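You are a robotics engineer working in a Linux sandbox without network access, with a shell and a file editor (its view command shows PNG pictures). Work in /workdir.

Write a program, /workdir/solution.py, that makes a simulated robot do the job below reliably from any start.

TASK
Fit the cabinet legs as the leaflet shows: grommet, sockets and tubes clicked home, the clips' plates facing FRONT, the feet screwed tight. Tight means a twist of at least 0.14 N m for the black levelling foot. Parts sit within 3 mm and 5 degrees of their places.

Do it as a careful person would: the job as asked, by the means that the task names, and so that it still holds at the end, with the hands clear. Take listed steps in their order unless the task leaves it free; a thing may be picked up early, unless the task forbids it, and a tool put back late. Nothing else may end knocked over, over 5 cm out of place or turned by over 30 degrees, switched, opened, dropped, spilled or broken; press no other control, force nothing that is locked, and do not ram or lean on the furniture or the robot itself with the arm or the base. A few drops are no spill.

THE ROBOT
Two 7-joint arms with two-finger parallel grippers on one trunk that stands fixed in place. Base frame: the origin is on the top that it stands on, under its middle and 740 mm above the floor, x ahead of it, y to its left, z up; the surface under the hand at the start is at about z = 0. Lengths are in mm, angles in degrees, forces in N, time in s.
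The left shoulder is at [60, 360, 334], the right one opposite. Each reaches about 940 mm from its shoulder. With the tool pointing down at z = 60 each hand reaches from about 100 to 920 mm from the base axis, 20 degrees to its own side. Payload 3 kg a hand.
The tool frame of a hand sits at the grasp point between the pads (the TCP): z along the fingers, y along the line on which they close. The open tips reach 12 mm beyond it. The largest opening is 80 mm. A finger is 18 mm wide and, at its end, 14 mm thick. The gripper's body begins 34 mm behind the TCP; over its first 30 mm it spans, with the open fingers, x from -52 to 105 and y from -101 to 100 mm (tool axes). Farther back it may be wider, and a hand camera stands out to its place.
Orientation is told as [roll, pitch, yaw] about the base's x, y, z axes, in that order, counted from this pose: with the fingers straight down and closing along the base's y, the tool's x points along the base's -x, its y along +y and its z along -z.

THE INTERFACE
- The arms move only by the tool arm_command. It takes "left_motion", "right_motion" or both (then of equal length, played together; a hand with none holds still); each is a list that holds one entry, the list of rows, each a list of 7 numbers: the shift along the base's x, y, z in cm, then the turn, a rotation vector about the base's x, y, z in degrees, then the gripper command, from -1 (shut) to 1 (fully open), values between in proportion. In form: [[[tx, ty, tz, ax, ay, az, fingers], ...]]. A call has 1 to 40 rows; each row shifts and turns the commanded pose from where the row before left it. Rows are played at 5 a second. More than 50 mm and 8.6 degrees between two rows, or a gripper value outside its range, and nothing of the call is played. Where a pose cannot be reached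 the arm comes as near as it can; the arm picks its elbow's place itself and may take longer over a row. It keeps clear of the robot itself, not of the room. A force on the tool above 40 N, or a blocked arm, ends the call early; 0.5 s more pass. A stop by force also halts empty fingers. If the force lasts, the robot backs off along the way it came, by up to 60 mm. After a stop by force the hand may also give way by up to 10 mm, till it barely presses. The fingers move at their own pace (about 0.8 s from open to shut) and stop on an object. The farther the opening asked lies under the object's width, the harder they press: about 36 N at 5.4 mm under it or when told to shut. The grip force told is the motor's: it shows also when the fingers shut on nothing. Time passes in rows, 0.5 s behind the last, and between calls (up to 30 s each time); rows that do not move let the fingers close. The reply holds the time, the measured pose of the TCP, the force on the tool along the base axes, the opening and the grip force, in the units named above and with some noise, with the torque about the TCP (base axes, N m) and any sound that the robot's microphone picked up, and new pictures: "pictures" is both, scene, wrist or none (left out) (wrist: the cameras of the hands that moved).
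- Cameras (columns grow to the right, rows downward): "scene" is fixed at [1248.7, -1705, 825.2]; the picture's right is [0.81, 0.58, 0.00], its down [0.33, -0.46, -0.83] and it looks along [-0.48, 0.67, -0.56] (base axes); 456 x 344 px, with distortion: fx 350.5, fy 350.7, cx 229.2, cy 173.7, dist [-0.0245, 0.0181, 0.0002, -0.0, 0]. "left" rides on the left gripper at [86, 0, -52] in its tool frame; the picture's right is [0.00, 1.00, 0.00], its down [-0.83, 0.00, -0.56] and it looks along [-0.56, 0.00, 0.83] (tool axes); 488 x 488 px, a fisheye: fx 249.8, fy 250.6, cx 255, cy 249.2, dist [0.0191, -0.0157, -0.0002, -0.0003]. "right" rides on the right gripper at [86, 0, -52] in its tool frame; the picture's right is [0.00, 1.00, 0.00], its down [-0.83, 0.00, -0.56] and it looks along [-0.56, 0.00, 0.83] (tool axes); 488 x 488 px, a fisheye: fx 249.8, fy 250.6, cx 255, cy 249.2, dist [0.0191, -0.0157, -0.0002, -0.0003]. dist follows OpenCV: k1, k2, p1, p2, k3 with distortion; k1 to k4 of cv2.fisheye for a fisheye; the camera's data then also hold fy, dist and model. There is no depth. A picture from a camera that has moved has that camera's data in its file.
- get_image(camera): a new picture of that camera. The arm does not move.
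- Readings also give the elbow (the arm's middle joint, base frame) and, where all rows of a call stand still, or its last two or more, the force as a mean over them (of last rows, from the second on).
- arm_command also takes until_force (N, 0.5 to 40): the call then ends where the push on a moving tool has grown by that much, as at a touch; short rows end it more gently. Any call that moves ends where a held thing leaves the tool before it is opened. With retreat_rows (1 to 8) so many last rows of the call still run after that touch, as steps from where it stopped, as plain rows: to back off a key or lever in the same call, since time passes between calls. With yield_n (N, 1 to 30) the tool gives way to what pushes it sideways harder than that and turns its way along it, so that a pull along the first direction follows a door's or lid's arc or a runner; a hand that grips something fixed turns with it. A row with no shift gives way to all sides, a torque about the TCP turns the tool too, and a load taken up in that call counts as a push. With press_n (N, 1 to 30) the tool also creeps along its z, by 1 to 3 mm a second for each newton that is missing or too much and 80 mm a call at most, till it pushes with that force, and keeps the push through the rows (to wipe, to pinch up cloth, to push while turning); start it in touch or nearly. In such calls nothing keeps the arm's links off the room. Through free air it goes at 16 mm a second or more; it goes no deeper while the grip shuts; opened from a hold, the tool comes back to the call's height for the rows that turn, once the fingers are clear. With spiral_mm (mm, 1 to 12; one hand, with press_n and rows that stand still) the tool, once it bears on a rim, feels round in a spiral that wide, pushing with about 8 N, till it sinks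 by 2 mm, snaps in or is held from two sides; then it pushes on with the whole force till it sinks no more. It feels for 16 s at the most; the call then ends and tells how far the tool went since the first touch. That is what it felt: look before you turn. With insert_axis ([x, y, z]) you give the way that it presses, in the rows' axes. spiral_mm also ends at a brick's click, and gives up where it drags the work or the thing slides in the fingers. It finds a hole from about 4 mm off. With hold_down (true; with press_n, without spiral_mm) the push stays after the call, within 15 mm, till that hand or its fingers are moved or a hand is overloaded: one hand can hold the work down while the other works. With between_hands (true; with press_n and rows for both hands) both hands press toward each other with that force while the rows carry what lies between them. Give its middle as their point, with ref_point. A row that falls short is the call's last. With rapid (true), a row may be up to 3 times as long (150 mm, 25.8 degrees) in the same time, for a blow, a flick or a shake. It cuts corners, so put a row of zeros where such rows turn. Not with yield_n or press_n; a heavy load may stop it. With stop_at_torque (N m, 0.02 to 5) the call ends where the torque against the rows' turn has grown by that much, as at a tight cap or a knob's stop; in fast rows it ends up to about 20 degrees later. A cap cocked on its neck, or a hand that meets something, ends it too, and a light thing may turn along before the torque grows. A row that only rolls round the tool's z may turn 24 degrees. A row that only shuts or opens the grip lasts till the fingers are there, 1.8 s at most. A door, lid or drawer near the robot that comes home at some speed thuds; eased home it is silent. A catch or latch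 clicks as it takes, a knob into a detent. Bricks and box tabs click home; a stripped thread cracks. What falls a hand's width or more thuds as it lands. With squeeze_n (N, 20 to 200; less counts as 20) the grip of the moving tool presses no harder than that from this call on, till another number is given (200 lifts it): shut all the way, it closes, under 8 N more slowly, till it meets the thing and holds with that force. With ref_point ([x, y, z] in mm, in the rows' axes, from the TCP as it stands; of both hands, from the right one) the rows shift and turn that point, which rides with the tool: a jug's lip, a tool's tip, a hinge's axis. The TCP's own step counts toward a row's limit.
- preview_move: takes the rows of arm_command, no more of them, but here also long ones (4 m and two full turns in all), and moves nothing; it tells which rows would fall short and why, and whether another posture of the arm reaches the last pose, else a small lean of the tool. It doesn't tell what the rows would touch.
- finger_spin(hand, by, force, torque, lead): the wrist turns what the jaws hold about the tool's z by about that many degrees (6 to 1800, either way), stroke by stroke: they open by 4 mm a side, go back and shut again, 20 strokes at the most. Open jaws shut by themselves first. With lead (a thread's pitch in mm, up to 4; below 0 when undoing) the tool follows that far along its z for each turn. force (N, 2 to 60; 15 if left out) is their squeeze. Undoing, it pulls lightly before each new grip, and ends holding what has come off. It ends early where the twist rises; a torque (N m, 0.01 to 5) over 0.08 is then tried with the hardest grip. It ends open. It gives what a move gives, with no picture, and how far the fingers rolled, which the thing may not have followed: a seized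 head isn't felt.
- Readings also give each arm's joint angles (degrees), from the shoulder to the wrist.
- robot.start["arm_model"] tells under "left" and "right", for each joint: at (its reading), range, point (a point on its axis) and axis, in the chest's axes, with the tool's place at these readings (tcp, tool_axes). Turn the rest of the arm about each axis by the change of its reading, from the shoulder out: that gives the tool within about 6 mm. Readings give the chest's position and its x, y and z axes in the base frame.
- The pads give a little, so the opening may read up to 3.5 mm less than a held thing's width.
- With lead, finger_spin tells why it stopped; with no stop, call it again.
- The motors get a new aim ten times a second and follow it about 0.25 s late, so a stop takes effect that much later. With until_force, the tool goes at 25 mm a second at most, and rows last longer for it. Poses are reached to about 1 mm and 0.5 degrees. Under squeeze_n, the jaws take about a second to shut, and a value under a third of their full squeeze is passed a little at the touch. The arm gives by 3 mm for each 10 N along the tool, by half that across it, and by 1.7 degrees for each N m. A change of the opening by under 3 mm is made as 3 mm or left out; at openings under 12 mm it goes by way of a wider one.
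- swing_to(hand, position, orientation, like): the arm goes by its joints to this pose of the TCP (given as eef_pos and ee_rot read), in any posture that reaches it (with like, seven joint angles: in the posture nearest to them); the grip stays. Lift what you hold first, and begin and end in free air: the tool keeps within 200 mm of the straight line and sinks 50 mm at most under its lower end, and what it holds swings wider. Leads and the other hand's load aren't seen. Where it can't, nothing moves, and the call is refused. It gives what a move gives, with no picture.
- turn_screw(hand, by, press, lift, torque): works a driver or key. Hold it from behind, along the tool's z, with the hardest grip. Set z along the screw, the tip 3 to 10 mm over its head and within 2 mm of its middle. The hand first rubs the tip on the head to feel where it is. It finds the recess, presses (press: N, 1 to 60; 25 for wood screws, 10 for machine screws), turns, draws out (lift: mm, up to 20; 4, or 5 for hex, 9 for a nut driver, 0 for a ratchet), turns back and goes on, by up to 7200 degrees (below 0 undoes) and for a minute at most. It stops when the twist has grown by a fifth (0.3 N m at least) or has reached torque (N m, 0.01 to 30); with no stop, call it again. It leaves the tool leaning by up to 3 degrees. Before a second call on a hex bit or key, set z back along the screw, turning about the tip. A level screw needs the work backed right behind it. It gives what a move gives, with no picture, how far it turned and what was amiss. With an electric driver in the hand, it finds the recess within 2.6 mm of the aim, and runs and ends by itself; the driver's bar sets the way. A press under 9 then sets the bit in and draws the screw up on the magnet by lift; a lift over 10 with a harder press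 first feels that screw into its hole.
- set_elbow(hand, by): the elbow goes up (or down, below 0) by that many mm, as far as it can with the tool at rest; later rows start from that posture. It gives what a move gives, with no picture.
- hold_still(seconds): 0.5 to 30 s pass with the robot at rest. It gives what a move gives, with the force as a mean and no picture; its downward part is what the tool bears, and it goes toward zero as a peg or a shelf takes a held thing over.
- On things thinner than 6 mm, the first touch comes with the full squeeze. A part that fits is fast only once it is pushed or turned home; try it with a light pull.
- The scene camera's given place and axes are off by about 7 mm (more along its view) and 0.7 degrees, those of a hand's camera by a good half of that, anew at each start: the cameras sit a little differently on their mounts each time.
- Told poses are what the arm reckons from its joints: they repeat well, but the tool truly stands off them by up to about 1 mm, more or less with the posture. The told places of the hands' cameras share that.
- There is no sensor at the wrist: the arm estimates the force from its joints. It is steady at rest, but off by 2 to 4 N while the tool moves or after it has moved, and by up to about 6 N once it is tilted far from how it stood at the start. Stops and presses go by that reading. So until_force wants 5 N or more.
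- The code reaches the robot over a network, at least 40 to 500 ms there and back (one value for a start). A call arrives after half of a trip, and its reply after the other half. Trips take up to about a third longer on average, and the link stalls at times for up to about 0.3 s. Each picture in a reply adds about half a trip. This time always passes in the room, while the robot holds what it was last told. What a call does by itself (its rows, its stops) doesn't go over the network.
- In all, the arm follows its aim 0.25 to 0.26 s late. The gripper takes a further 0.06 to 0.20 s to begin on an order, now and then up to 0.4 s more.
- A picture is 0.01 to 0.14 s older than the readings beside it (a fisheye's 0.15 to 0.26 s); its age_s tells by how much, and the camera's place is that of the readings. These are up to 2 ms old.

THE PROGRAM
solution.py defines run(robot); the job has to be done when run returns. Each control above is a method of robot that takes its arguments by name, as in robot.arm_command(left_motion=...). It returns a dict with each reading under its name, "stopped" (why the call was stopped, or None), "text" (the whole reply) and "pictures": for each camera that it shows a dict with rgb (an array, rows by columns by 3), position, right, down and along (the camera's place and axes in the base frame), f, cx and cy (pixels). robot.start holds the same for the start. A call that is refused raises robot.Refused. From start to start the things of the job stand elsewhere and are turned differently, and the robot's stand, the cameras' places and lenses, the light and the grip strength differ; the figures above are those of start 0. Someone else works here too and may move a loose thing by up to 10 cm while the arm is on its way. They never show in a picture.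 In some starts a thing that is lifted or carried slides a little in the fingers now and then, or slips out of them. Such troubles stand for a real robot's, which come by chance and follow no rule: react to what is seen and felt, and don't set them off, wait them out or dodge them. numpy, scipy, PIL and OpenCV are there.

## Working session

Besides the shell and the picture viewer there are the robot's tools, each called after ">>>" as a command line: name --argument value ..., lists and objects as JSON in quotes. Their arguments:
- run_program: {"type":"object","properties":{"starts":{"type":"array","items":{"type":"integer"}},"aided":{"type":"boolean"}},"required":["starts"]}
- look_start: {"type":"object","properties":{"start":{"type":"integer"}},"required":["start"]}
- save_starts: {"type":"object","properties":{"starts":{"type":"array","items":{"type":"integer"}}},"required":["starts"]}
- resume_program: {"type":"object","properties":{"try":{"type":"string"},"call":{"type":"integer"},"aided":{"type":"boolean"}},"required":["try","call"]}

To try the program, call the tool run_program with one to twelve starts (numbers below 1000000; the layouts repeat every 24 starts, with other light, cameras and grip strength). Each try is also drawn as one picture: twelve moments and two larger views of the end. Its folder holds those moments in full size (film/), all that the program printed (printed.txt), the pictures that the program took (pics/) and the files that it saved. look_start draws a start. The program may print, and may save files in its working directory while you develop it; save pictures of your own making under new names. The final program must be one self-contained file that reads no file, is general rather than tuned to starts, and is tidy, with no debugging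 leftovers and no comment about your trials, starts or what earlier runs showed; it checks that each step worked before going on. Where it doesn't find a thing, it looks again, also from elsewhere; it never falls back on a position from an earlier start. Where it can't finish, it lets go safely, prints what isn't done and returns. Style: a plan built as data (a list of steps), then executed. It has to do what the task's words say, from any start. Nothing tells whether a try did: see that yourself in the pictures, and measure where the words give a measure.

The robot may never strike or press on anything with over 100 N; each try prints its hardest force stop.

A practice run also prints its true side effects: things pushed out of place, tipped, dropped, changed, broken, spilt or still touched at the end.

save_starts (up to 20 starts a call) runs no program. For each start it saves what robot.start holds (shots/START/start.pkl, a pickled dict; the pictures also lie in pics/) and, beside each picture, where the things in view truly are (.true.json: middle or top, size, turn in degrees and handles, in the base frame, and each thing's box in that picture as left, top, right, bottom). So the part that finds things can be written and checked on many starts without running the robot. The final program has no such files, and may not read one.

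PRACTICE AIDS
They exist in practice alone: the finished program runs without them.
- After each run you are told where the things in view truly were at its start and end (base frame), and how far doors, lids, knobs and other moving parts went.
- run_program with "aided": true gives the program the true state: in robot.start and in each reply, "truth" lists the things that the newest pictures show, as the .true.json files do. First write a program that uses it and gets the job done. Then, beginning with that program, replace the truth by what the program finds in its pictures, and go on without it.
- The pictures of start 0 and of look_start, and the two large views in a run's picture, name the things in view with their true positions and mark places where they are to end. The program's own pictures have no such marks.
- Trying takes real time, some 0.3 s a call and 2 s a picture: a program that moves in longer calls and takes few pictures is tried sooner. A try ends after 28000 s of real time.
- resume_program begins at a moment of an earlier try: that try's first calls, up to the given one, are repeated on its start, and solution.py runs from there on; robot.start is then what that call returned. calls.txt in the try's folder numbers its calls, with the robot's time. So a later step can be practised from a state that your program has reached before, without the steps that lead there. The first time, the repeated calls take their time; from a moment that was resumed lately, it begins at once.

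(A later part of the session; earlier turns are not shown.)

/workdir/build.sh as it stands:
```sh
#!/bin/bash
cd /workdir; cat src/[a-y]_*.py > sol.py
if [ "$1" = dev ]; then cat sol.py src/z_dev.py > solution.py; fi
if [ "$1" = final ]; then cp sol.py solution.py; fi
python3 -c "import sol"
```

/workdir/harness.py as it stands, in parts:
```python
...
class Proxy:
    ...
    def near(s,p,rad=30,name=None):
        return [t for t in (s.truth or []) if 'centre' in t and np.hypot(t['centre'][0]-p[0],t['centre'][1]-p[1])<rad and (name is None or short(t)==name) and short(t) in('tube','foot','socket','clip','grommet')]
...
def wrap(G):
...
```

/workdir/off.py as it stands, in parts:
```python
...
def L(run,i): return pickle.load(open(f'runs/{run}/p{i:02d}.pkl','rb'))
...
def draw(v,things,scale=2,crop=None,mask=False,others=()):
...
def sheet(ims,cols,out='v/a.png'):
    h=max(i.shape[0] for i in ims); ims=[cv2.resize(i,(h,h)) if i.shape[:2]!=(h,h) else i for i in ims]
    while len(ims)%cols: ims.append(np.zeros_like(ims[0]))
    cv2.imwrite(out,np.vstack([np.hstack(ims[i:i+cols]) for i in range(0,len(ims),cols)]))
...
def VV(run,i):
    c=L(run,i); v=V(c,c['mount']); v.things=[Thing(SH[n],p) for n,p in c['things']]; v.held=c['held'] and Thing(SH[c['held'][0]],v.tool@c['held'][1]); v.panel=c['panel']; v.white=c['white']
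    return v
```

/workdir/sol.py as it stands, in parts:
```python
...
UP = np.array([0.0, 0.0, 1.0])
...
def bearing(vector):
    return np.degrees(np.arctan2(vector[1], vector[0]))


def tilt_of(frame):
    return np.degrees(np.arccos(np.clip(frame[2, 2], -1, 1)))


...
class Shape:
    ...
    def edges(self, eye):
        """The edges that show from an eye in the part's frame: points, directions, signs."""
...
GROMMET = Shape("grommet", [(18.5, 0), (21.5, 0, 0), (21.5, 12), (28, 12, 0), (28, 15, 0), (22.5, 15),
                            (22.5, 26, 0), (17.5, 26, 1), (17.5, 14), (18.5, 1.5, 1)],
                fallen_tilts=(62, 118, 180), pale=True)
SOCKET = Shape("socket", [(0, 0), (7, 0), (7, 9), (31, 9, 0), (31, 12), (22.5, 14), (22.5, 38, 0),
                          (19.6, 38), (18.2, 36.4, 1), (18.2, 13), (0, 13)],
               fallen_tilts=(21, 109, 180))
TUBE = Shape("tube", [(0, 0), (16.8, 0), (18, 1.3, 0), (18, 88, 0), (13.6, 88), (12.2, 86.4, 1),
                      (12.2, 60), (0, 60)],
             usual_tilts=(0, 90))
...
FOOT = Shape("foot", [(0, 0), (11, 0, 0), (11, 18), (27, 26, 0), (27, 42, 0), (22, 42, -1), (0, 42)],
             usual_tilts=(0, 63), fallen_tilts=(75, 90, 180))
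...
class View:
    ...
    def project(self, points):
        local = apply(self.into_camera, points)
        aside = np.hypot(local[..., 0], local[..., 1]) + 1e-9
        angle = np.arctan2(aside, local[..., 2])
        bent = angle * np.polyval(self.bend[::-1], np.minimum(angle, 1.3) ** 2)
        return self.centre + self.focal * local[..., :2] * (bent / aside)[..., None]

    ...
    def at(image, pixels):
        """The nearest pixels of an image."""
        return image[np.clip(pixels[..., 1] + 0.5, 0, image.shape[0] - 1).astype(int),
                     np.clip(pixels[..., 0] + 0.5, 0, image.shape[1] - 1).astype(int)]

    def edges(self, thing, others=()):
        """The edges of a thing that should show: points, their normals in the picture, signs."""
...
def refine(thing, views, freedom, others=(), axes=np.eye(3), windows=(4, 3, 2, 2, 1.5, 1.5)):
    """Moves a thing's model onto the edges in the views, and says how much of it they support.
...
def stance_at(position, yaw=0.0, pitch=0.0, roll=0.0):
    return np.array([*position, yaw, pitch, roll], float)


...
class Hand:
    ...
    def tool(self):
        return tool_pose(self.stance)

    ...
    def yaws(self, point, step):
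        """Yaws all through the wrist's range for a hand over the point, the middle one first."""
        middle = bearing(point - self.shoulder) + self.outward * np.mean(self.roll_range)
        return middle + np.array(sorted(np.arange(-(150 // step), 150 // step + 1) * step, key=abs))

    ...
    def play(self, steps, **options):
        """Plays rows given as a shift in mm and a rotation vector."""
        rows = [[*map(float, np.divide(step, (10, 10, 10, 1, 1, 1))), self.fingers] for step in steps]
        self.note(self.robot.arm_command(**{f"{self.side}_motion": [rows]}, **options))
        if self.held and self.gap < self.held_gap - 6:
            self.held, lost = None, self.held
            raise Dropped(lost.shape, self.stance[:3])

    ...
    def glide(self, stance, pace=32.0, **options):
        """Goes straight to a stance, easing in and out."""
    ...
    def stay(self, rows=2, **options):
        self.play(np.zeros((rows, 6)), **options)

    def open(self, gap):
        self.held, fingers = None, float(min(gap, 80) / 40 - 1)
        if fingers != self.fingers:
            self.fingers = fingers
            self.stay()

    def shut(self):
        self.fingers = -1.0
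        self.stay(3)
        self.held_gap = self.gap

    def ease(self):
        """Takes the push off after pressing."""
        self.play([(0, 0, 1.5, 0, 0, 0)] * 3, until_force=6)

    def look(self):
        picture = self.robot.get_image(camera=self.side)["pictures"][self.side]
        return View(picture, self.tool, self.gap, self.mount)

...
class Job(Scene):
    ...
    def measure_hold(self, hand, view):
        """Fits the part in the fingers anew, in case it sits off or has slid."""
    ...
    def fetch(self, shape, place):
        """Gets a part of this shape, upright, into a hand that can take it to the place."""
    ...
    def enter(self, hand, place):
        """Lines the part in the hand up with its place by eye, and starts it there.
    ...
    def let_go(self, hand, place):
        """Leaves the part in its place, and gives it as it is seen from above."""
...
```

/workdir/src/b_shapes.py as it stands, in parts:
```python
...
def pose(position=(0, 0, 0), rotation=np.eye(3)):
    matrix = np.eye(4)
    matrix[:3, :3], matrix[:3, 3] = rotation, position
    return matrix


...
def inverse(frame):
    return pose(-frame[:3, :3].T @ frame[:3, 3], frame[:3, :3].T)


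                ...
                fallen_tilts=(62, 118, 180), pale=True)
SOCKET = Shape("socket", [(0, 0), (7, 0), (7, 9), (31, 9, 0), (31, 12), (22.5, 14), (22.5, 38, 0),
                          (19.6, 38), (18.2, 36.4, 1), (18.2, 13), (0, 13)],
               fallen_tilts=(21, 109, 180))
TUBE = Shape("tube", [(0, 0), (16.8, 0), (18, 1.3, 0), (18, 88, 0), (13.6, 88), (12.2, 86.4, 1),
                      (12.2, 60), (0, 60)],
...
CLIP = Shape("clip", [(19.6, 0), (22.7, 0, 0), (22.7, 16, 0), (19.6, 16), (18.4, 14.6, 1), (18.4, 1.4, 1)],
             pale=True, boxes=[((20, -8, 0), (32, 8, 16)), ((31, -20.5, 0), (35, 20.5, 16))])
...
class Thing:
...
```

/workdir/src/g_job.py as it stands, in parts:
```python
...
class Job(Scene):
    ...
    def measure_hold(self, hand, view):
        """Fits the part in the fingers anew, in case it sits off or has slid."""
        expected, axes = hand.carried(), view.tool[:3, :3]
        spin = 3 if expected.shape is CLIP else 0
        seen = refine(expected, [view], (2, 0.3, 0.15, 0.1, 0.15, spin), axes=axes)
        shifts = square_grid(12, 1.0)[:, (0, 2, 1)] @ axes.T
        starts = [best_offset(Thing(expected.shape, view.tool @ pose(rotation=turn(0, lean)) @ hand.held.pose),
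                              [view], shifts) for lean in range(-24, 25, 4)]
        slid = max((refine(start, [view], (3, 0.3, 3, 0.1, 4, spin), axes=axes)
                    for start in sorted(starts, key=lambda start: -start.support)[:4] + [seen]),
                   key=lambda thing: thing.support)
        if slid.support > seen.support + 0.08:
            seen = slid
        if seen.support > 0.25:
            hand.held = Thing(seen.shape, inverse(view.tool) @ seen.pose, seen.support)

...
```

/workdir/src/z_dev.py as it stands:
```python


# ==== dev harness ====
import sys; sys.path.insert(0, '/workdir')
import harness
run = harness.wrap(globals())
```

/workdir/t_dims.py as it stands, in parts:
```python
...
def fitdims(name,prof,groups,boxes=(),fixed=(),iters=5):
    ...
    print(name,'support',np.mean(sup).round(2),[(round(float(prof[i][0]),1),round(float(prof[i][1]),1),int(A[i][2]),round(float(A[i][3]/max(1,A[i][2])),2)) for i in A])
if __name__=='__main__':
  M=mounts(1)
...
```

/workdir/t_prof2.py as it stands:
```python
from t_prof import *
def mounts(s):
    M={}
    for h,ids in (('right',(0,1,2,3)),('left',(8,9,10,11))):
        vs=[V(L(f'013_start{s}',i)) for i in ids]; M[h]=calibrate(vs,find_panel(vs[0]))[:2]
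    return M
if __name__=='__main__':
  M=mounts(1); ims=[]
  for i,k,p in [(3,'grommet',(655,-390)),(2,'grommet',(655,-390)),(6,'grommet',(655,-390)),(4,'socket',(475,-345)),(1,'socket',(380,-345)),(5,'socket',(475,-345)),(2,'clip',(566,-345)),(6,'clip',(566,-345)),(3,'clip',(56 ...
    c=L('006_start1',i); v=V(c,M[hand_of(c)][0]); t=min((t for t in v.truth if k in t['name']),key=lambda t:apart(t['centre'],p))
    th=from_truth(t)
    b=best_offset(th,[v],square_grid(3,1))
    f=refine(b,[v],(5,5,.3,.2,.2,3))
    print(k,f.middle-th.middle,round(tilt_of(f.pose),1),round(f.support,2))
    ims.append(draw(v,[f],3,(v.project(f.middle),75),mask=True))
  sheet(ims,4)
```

View /workdir/v/a.png

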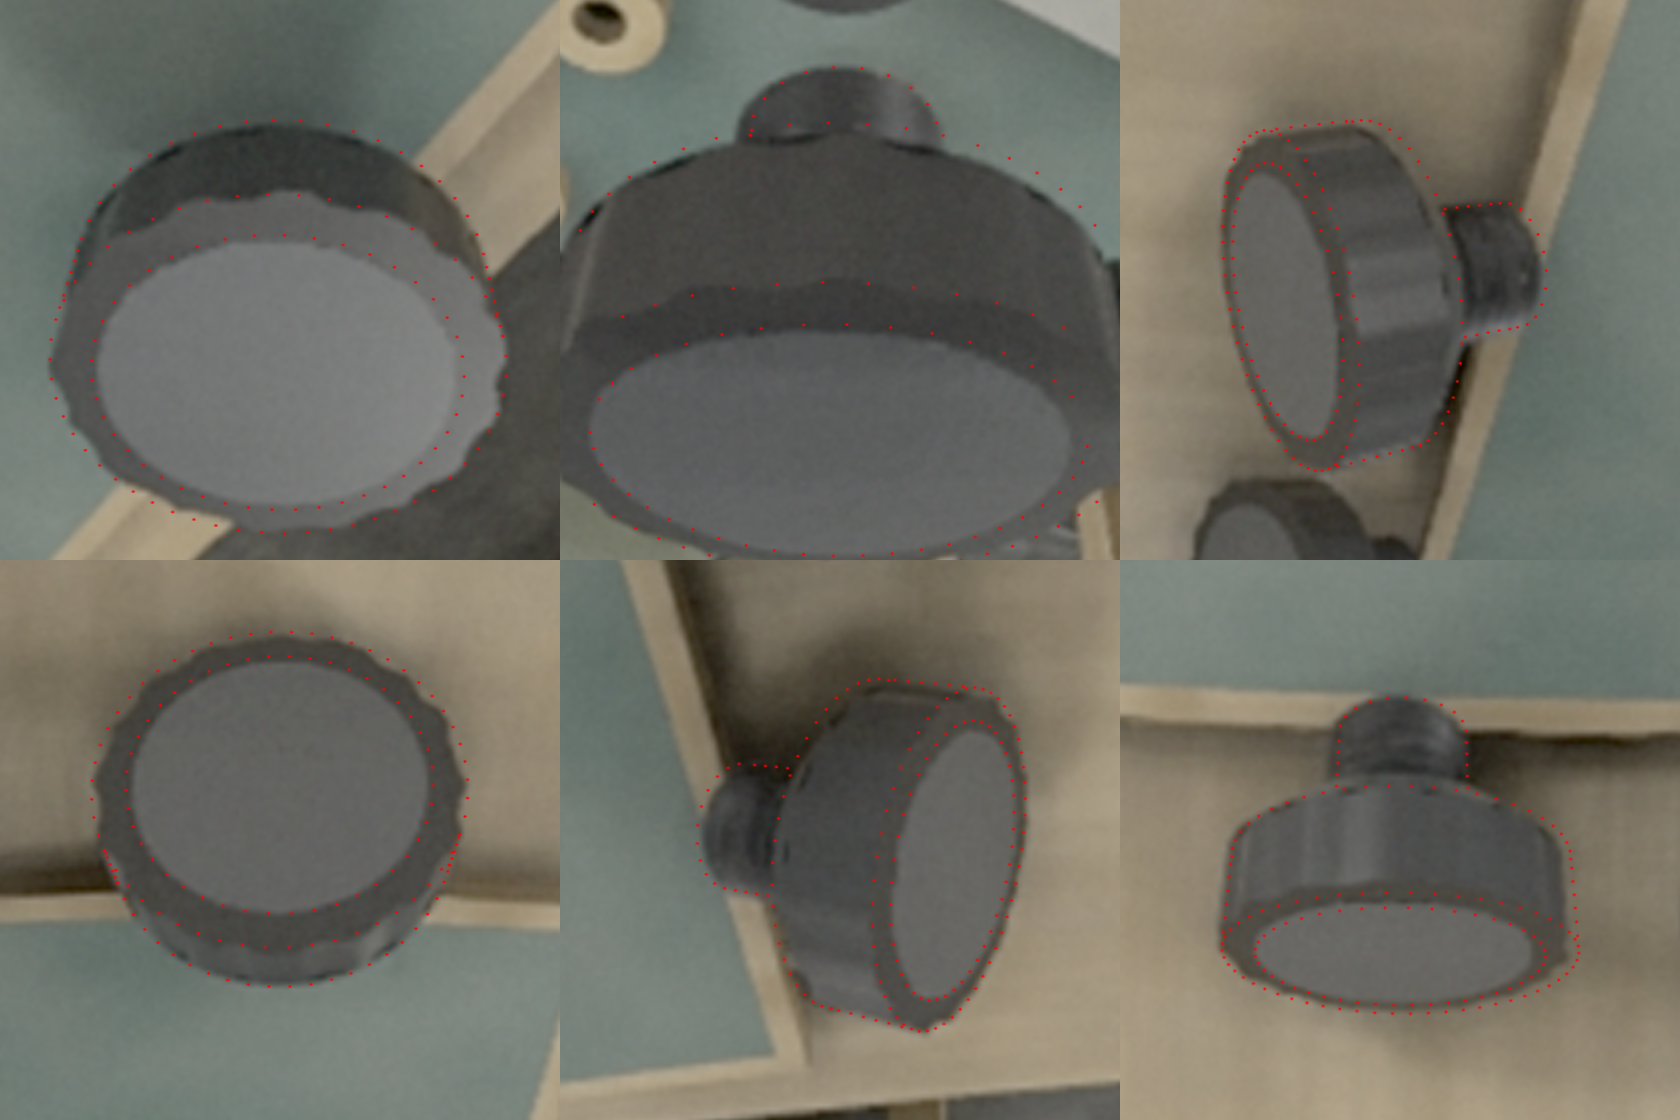

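```bash
cd /workdir && cat > t_d2.py <<'E'
from t_dims import fitdims
from off import *
import glob,re
def groups(shape,runs,maxd=215):
    G=[]
    for run in runs:
        n=len(glob.glob(f'runs/{run}/p*.pkl')); vs=[VV(run,i) for i in range(12,n)]
        seen={}
        for v in vs:
            for t in v.things:
                if t.shape is shape and np.linalg.norm(v.eye-t.middle)<maxd and v.at(v.clear,v.project(t.skin)).mean()>.95:
                    T=[u for u in v.truth if shape.name in u['name'] and np.linalg.norm(t.middle-u['centre'])<3]
                    if T and len(v.edges(t,v.things)[0])==len(v.edges(t)[0]): seen.setdefault((v.hand,tuple(T[0]['centre'])),[[],t.pose,(2,2,.3,.1,.1,2) if tilt_of(t.pose)<5 else (2,2,.3,2,2,2)])[0].append(v)
        G+=[g for g in seen.values() if len(g[0])>1]
    print(len(G),sum(len(g[0]) for g in G)); return G
if __name__=='__main__':
    G=groups(FOOT,['015_start1','015_start2','015_start6','015_start9'])
    fitdims('foot',[(0,0),(11,0,0),(11,18),(26.3,26,0),(26.3,42,0),(21.2,42,-1),(0,42)],G,fixed=(5,),iters=6)
E
python3 t_d2.py
```

```text
6 22
foot support 0.72 [(11.1, 0.4, 168, 0.69), (26.8, 27.6, 530, 0.76), (26.4, 41.6, 1072, 0.7), (21.0, 42.0, 817, 0.85)]
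```

```bash
cd /workdir && sed -i 's/^FOOT = Shape("foot", .*/FOOT = Shape("foot", [(0, 0), (11, 0.3, 0), (11, 18), (26.7, 27.6, 0), (26.4, 41.6, 0), (21, 42, -1), (0, 42)],/' src/b_shapes.py && ./build.sh && cat > t_hold.py <<'E'
from off import *
import glob,sys
class H:
    def __init__(s,v): s.v=v; s.held=Thing(v.held.shape,inverse(v.tool)@v.held.pose)
    def carried(s): return Thing(s.held.shape,s.v.tool@s.held.pose)
rows={}
for run in sys.argv[1:]:
    for i in range(12,len(glob.glob(f'runs/{run}/p*.pkl'))):
        if not L(run,i)['held']: continue
        v=VV(run,i); h=H(v); before=h.held.middle; Job.measure_hold(None,h,v); t=h.carried()
        mid=t.middle+(t.pose[:3,0]*6.1 if t.shape is CLIP else 0)
        u=min((u for u in v.truth if t.shape.name in u['name']),key=lambda u:np.linalg.norm(mid-u['centre']))
        R=v.tool[:3,:3]
        rows.setdefault(t.shape.name,[]).append(f"{run[-2:]}/{i} sh{np.round(h.held.middle-before,1)} err{np.round((mid-u['centre'])@R,1)} t{tilt_of(t.pose):.1f}/{u['tilt']} s{h.held.support:.2f}")
for k,r in rows.items(): print(k); print('\n'.join(' | '.join(r[j:j+2]) for j in range(0,len(r),2)))
E
python3 t_hold.py 015_start1 015_start2 | tr -s ' '
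```

```text
grommet
t1/15 sh[-0.1 0.8 0.2] err[ 0.6 0.8 -0.5] t0.0/0 s0.62 | t2/15 sh[-0.2 0.8 0. ] err[-0.6 1. -0.1] t0.3/0 s0.67
socket
t1/18 sh[-0.7 0.5 -0. ] err[-1.2 0.9 1. ] t0.3/0 s0.62 | t1/21 sh[-1.4 0.3 0. ] err[-2.3 -0.1 2. ] t0.1/1 s0.55
t1/24 sh[-0.6 0.6 -0.5] err[-1. 0.2 0.3] t0.7/0 s0.76 | t1/27 sh[-0.4 0.1 -0. ] err[-1. 0.6 0.3] t0.1/0 s0.73
t2/18 sh[-0.5 1. -0.6] err[-2.4 -0.1 0.9] t0.8/1 s0.58 | t2/21 sh[-1.2 1.1 -0.7] err[-2.5 1. 0.6] t1.2/1 s0.73
t2/24 sh[-0.4 -0. -1. ] err[-1.6 0.3 -0.1] t0.1/0 s0.76 | t2/27 sh[-0.5 0.9 -0. ] err[-2.5 0.5 0.7] t0.3/0 s0.68
tube
t1/30 sh[-2.5 0.3 1.6] err[-3.1 0.7 2.1] t3.0/1 s0.69 | t1/33 sh[-0.5 -0.4 0. ] err[-0.4 -0.6 0.5] t0.1/0 s0.66
t1/41 sh[ 1. -0.5 1.2] err[ 1.2 -0.7 1.1] t0.2/0 s0.71 | t1/43 sh[-0.6 0.2 0.1] err[-0.6 -0.2 0.7] t0.4/0 s0.71
t1/52 sh[ 1.2 -0.8 0.9] err[ 0.5 -1. 0.9] t0.4/0 s0.62 | t1/54 sh[-2.3 -0.1 0.6] err[-2.5 -0.5 1.3] t2.7/0 s0.70
t2/30 sh[-0.7 0. 0. ] err[-2.4 -0.9 0. ] t0.3/0 s0.66 | t2/33 sh[-2. -0. 0.] err[-2.3 0.7 0.9] t2.8/0 s0.72
t2/36 sh[-0.2 0.7 -0.1] err[-0.5 0.4 -0.2] t0.2/0 s0.72 | t2/39 sh[-0.5 0.2 -0.2] err[-0.8 0.7 0. ] t0.3/0 s0.74
clip
t1/57 sh[0.4 1. 0. ] err[-0.6 0.3 -0.2] t0.1/0 s0.61 | t1/60 sh[-0. -0.1 -0.1] err[ 1.5 -0.2 0.3] t0.0/0 s0.67
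t2/42 sh[-0.1 0.8 -0.1] err[-0.9 0.1 -0.1] t0.2/0 s0.54 | t2/45 sh[-0.5 0.9 -0.1] err[0.5 0.7 0.3] t0.0/0 s0.70
foot
t1/63 sh[ 0.5 -0.7 -0.3] err[-0.6 -0.7 -0.3] t0.3/0 s0.59 | t1/66 sh[-0. -0.1 -0.2] err[ 0.3 -0.3 -0.7] t0.4/0 s0.57
t1/72 sh[-1.1 -0.5 -0.9] err[-0. -1. -0.2] t1.8/2 s0.66 | t1/74 sh[ 0.1 -0.3 -0.3] err[-0.1 -0.6 -0. ] t0.1/0 s0.65
t1/80 sh[-0.8 -0.6 -0.9] err[-0.8 -0.3 -0. ] t0.5/1 s0.53 | t1/82 sh[ 0.7 -0.3 -0.1] err[ 0. -0.7 -0.5] t0.3/1 s0.55
t2/48 sh[ 1.6 0.1 -1.2] err[-0.4 0.1 -1.2] t0.4/0 s0.68 | t2/51 sh[ 1.5 0.2 -1.6] err[-1. 0.4 -1. ] t0.3/0 s0.68
t2/54 sh[ 1.5 0.3 -1.4] err[-0.5 0.4 -0.7] t0.2/0 s0.68 | t2/61 sh[-1.4 -0.1 -0.1] err[-0.5 -0.5 -0.4] t0.3/1 s0.59
t2/63 sh[ 1.3 0.1 -1.3] err[ 0.9 0.1 -0.4] t0.2/0 s0.71
```

```bash
cd /workdir && python3 - <<'E'
from off import *
ims=[]
for run,i in (('015_start1',30),('015_start2',33),('015_start1',54),('015_start1',21),('015_start2',27),('015_start2',21)):
    v=VV(run,i); f=v.held
    ims.append(draw(v,[f],3,(v.project(f.middle+(0,0,12))+(0,15),100)))
sheet([cv2.resize(i,(500,500),interpolation=cv2.INTER_AREA) for i in ims],3)
E
```

```text
(no output)
```

View /workdir/v/a.png

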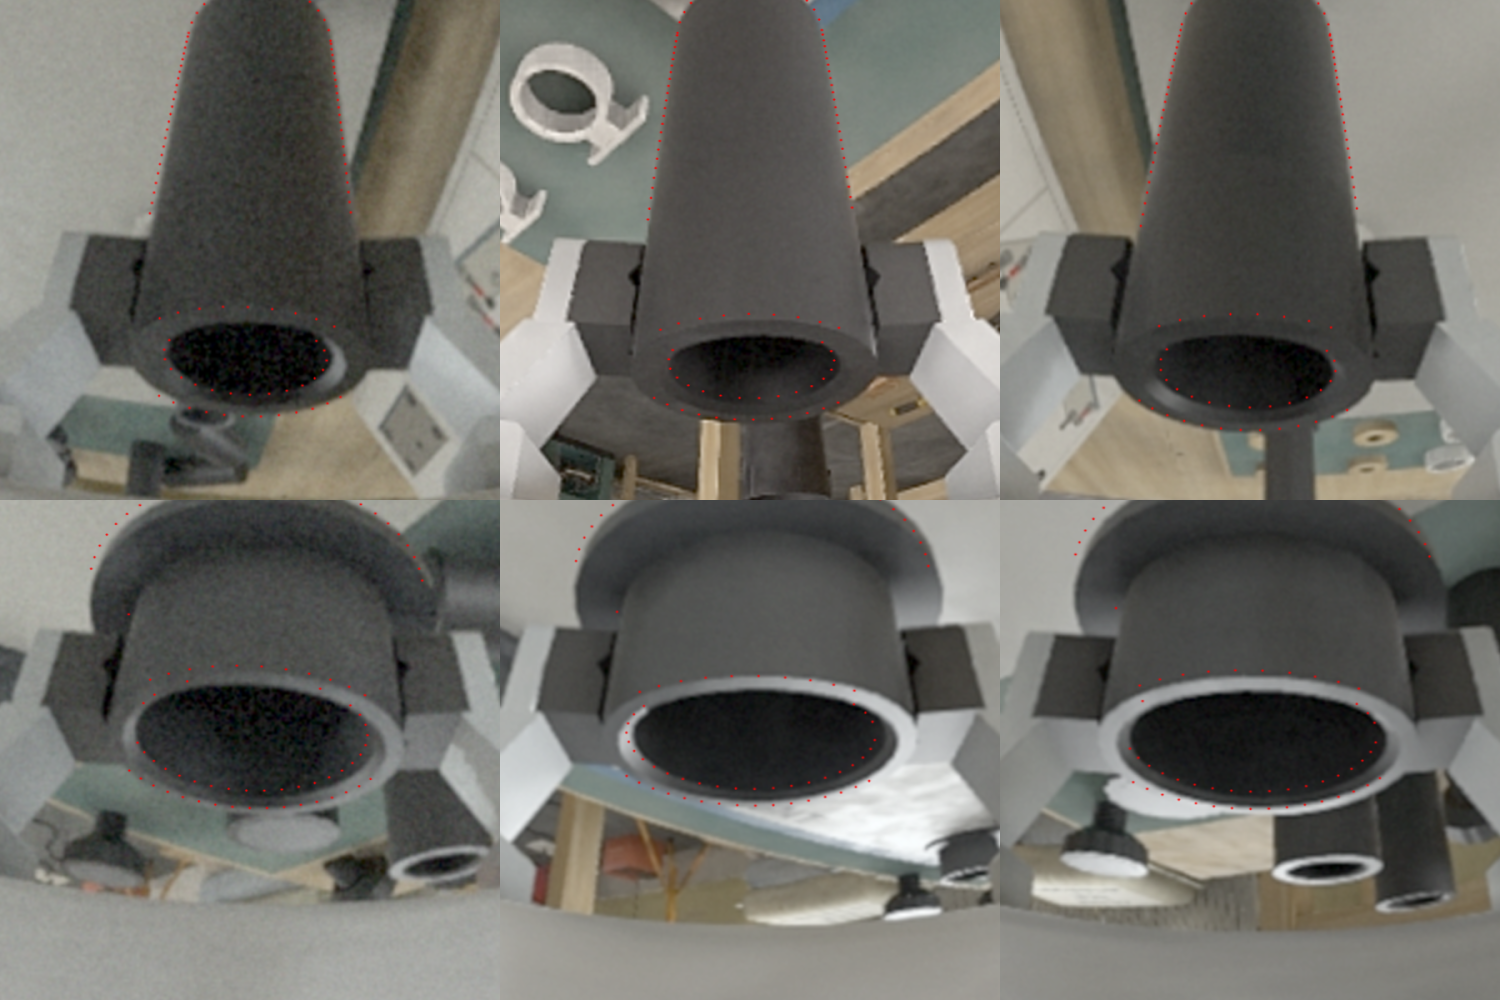

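```bash
cd /workdir && cat > t_d3.py <<'E'
from t_d2 import *
runs=['015_start1','015_start2','015_start6','015_start9']
def held(shape):
    G=[]
    for run in runs:
        for i in range(12,len(glob.glob(f'runs/{run}/p*.pkl'))):
            c=L(run,i)
            if c['held'] and c['held'][0]==shape.name:
                v=VV(run,i)
                if abs(v.tool[2,2])>.99: G.append([[v],refine(v.held,[v],(1,1,.3,.1,.1,1),windows=(6,5,4,3)).pose,(1,1,.2,.1,.1,1)])
    print('held',len(G)); return G
fitdims('socket',[(0,0),(7,0),(7,9),(31,9,0),(31,12),(22.5,14),(22.5,38,0),(19.6,38,1),(18.2,36.4,1),(18.2,13),(0,13)],held(SOCKET)+groups(SOCKET,runs),fixed=(6,))
fitdims('tube',[(0,0),(16.8,0),(18,1.3,0),(18,88,0),(13.6,88),(12.2,86.4,1),(12.2,60),(0,60)],held(TUBE)+groups(TUBE,runs),fixed=(3,))
fitdims('grommet',[(18.5,0),(21.5,0,0),(21.5,12),(28,12,0),(28,15,0),(22.5,15),(22.5,26,0),(17.5,26,1),(17.5,14),(18.5,1.5,1)],held(GROMMET)+groups(GROMMET,runs),fixed=(6,))
fitdims('clip',[(19.6,0),(22.7,0,0),(22.7,16,0),(19.6,16),(18.4,14.6,1),(18.4,1.4,1)],held(CLIP)+groups(CLIP,runs),CLIP.boxes,fixed=(2,))
E
python3 t_d3.py
```

```text
held 16
13 32
socket support 0.69 [(30.9, 9.6, 1160, 0.73), (22.5, 38.0, 1843, 0.68), (19.5, 38.2, 1718, 0.56), (18.2, 36.5, 1462, 0.89)]
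held 11
9 59
tube support 0.66 [(17.7, 1.3, 1239, 0.69), (17.8, 88.0, 1601, 0.64), (12.4, 86.6, 487, 0.55)]
held 4
2 8
grommet support 0.72 [(21.3, -0.7, 69, 0.72), (27.3, 11.0, 226, 0.58), (27.9, 14.9, 423, 0.69), (22.5, 26.0, 473, 0.71), (17.5, 26.1, 413, 0.8), (17.5, 4.2, 155, 0.74)]
held 4
0 0
clip support 0.66 [(22.8, -0.1, 78, 0.93), (22.8, 16.0, 127, 0.68), (18.4, 14.5, 102, 0.7), (18.9, 0.8, 57, 0.4)]
```

```bash
cd /workdir && python3 - <<'E'
s=open('src/b_shapes.py').read()
s=s.replace("(7, 9), (31, 9, 0), (31, 12)","(7, 9.5), (30.9, 9.5, 0), (30.9, 12)")
s=s.replace("(18, 1.3, 0), (18, 88, 0), (13.6, 88), (12.2, 86.4, 1)","(17.8, 1.3, 0), (17.8, 88, 0), (13.6, 88), (12.3, 86.5, 1)")
open('src/b_shapes.py','w').write(s)
s=open('src/g_job.py').read()
s=s.replace("seen = refine(expected, [view], (2, 0.3, 0.15, 0.1, 0.15, spin), axes=axes)","seen = refine(expected, [view], (2, 0.5, 0.4, 0.1, 0.15, spin), axes=axes, windows=(6, 4, 3, 2, 2, 1.5))")
s=s.replace("(3, 0.3, 3, 0.1, 4, spin)","(3, 0.5, 3, 0.1, 4, spin)")
open('src/g_job.py','w').write(s)
E
./build.sh; python3 t_hold.py 015_start1 015_start2 | tr -s ' ' | sed -n '3,16p'
```

```text
socket
t1/18 sh[-0.1 0.7 -0.4] err[-0.5 1.1 0.7] t0.3/0 s0.69 | t1/21 sh[-0.7 0.5 -0.3] err[-1.6 0.1 1.6] t0.1/1 s0.57
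t1/24 sh[ 0.1 0.7 -0.7] err[-0.4 0.2 0.1] t0.0/0 s0.74 | t1/27 sh[ 0.1 0.1 -0.3] err[-0.4 0.6 0.1] t0.1/0 s0.76
t2/18 sh[ 0.7 1.4 -1.3] err[-1.2 0.4 0.2] t0.6/1 s0.73 | t2/21 sh[-0.6 1. -0.6] err[-2. 1. 0.6] t0.5/1 s0.71
t2/24 sh[ 0. 0. -1.1] err[-1.2 0.3 -0.2] t0.1/0 s0.76 | t2/27 sh[ 0.3 1.1 -0.4] err[-1.8 0.7 0.3] t0.3/0 s0.77
tube
t1/30 sh[0. 0.6 0.3] err[-0.6 0.9 0.8] t0.5/1 s0.70 | t1/33 sh[ 0. -0.4 -0.1] err[ 0.2 -0.6 0.3] t0.1/0 s0.72
t1/41 sh[ 1.5 -0.5 0.8] err[ 1.7 -0.7 0.6] t0.2/0 s0.77 | t1/43 sh[-0.1 0.2 -0.1] err[-0.1 -0.2 0.6] t0.4/0 s0.78
t1/52 sh[ 1.6 -0.8 0.4] err[ 0.9 -1.1 0.4] t0.3/0 s0.69 | t1/54 sh[ 0. -0.2 -0.4] err[-0.2 -0.6 0.3] t0.2/0 s0.75
t2/30 sh[-0.1 0. -0.1] err[-1.9 -0.9 -0.2] t0.3/0 s0.73 | t2/33 sh[-0.1 0.1 -0.7] err[-0.4 0.7 0.2] t0.0/0 s0.74
t2/36 sh[ 0.4 0.7 -0.4] err[ 0.1 0.5 -0.5] t0.2/0 s0.78 | t2/39 sh[ 0.4 0.2 -0.7] err[ 0.1 0.7 -0.4] t0.3/0 s0.83
clip
t1/57 sh[0.4 1. 0. ] err[-0.6 0.3 -0.2] t0.1/0 s0.62 | t1/60 sh[ 0.2 -0.1 -0.3] err[ 1.7 -0.1 0.2] t0.1/0 s0.68
t2/42 sh[ 0.2 0.9 -0.3] err[-0.6 0.2 -0.3] t0.2/0 s0.55 | t2/45 sh[-0.1 1. -0.4] err[0.8 0.8 0. ] t0.1/0 s0.73
```

```bash
cd /workdir && cat > exp.py <<'E'
_f=open('exp.txt','w')
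def _show(tag,hand,extra=''):
    T={t['name'].split()[-1]:t for t in _P.near(hand.stance,25)}
    rel=wrap(T['foot']['yaw']-T['tube']['yaw'])
    print(tag,np.round(hand.stance[:4],1),'F',_P.last[hand.side+'_contact_force'],'Mz',hand.twist,'gap',hand.gap,'q3',round(hand.joints[2]),'fz',T['foot']['centre'][2],'rel',rel,'tube',T['tube']['yaw'],T['tube']['tilt'],'clip',T.get('clip',{}).get('yaw'),hand.stopped or '',hand.clicked or '',extra,file=_f,flush=True)
def _roll(hand,by,step,**o):
    n=int(np.ceil(abs(by)/step)); hand.play([[0,0,0,*(-hand.tool[:3,2]*by/n)]]*n,**o)
def screw_in(self, shape, place):
    hand = self.fetch(shape, place)
    self.enter(hand, place)
    print(place,file=_f); _show('touch',hand)
    top=hand.carried().pose[:3,3]+35*UP; held=hand.held
    mid=hand.yaws(top,150)[0]; turned=0
    def regrip(yaw):
        hand.open(66)
        goal=stance_at(top-UP*(turned/120+1),yaw)
        _roll(hand,yaw-hand.stance[3],22); hand.glide(goal); hand.shut(); _show('grip',hand)
    for i in range(5):
        regrip(mid+100); y=hand.stance[3]; _roll(hand,-200,20,press_n=7); turned+=y-hand.stance[3]; _show(f'turned {turned:.0f}',hand)
    regrip(-85)
    hand.stay(4,press_n=27); y=hand.stance[3]
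    T0=[t for t in _P.near(hand.stance,25) if 'tube' in t['name']][0]['yaw']
    for i in range(24):
        _roll(hand,-5,5,press_n=27); e=''
        if 'front' in place:
            v=hand.look(); clip=self.fitted[CLIP,place]
            foot=Thing(FOOT,pose(hand.stance[:3]-35*UP))
            s=refine(clip,[v],(1.5,1.5,1,0,0,5),[self.fitted[TUBE,place],foot],windows=(6,4,3,2,2,1.5)); clip.pose=s.pose
            e=f'seen {bearing(s.pose[:3,0]):.1f} {s.support:.2f}'
        _show(f'{turned+y-hand.stance[3]:.0f}',hand,e)
        if wrap(T0-[t for t in _P.near(hand.stance,25) if 'tube' in t['name']][0]['yaw'])>14: break
    hand.ease(); _show('eased',hand)
    hand.open(66); _show('open',hand); hand.glide(stance_at(top-10*UP,hand.stance[3])); hand.shut(); _show('grip',hand)
    for i in range(3): _roll(hand,5,5); _show('back',hand)
    hand.held=held
    self.let_go(hand, place)
_todo=[(screw_in,*s[1:]) for s in _todo if s[0].__name__=='screw_in']
E
echo '{"run":"015_start1","call":302}' > resume.json; ./build.sh dev
```

```text
(no output)
```

>>> resume_program --try "015_start1" --call 302 --aided true

```text
start 1: the program ran to its end; ended at 1228 s after 385 calls; force stops 0; side effects: none; picture: runs/016_start1/film.png
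truly, at the start (base frame, mm): white plinth clip middle [566.0, -345.0, 17.0], turned 90.0 degrees; white plinth clip middle [566.0, -440.0, 17.0], turned 90.0 degrees; grey leg socket middle [380.0, -345.0, 29.0], turned 90.0 degrees; black leg tube middle [392.0, 260.0, 27.0], turned -67.0 degrees; black levelling foot middle [547.0, 279.0, 30.0], turned 89.0 degrees; grey leg socket middle [380.0, -440.0, 29.0], turned 90.0 degrees; black leg tube middle [392.0, 364.0, 27.0], turned -178.0 degrees; black levelling foot middle [556.0, 430.0, 20.0], turned -44.0 degrees; grey leg socket middle [475.0, -345.0, 29.0], turned 90.0 degrees; black leg tube middle [450.0, 265.0, 53.0], turned 90.0 degrees; black levelling foot middle [687.0, 258.0, 30.0], turned 17.0 degrees; grey leg socket middle [475.0, -440.0, 29.0], turned 90.0 degrees; black leg tube middle [450.0, 350.0, 53.0], turned 90.0 degrees; black levelling foot middle [641.0, 428.0, 20.0], turned -173.0 degrees; white waste grommet middle [655.0, -390.0, 22.0], turned 90.0 degrees; cabinet bottom panel middle [480.0, -40.0, 18.0], turned 90.0 degrees
truly, at the end (base frame, mm): white plinth clip middle [569.0, 139.0, 63.0], turned 92.0 degrees; white plinth clip middle [569.0, -222.0, 63.0], turned 84.0 degrees; grey leg socket middle [563.0, -221.0, 36.0], turned 86.0 degrees; black leg tube middle [399.0, 139.0, 75.0], turned 26.0 degrees; black levelling foot middle [563.0, -221.0, 120.0], turned 89.0 degrees; grey leg socket middle [399.0, -221.0, 36.0], turned 91.0 degrees; black leg tube middle [563.0, 139.0, 75.0], turned 5.0 degrees; black levelling foot middle [399.0, 139.0, 120.0], turned 154.0 degrees; grey leg socket middle [563.0, 139.0, 36.0], turned 85.0 degrees; black leg tube middle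 [399.0, -221.0, 75.0], turned 78.0 degrees; black levelling foot middle [399.0, -222.0, 121.0], turned 6.0 degrees; grey leg socket middle [399.0, 139.0, 36.0], turned 91.0 degrees; black leg tube middle [563.0, -221.0, 75.0], turned 81.0 degrees; black levelling foot middle [563.0, 139.0, 120.0], turned 28.0 degrees; white waste grommet middle [421.0, -41.0, 28.0], turned 90.0 degrees; cabinet bottom panel middle [481.0, -41.0, 18.0], turned 90.0 degrees
```

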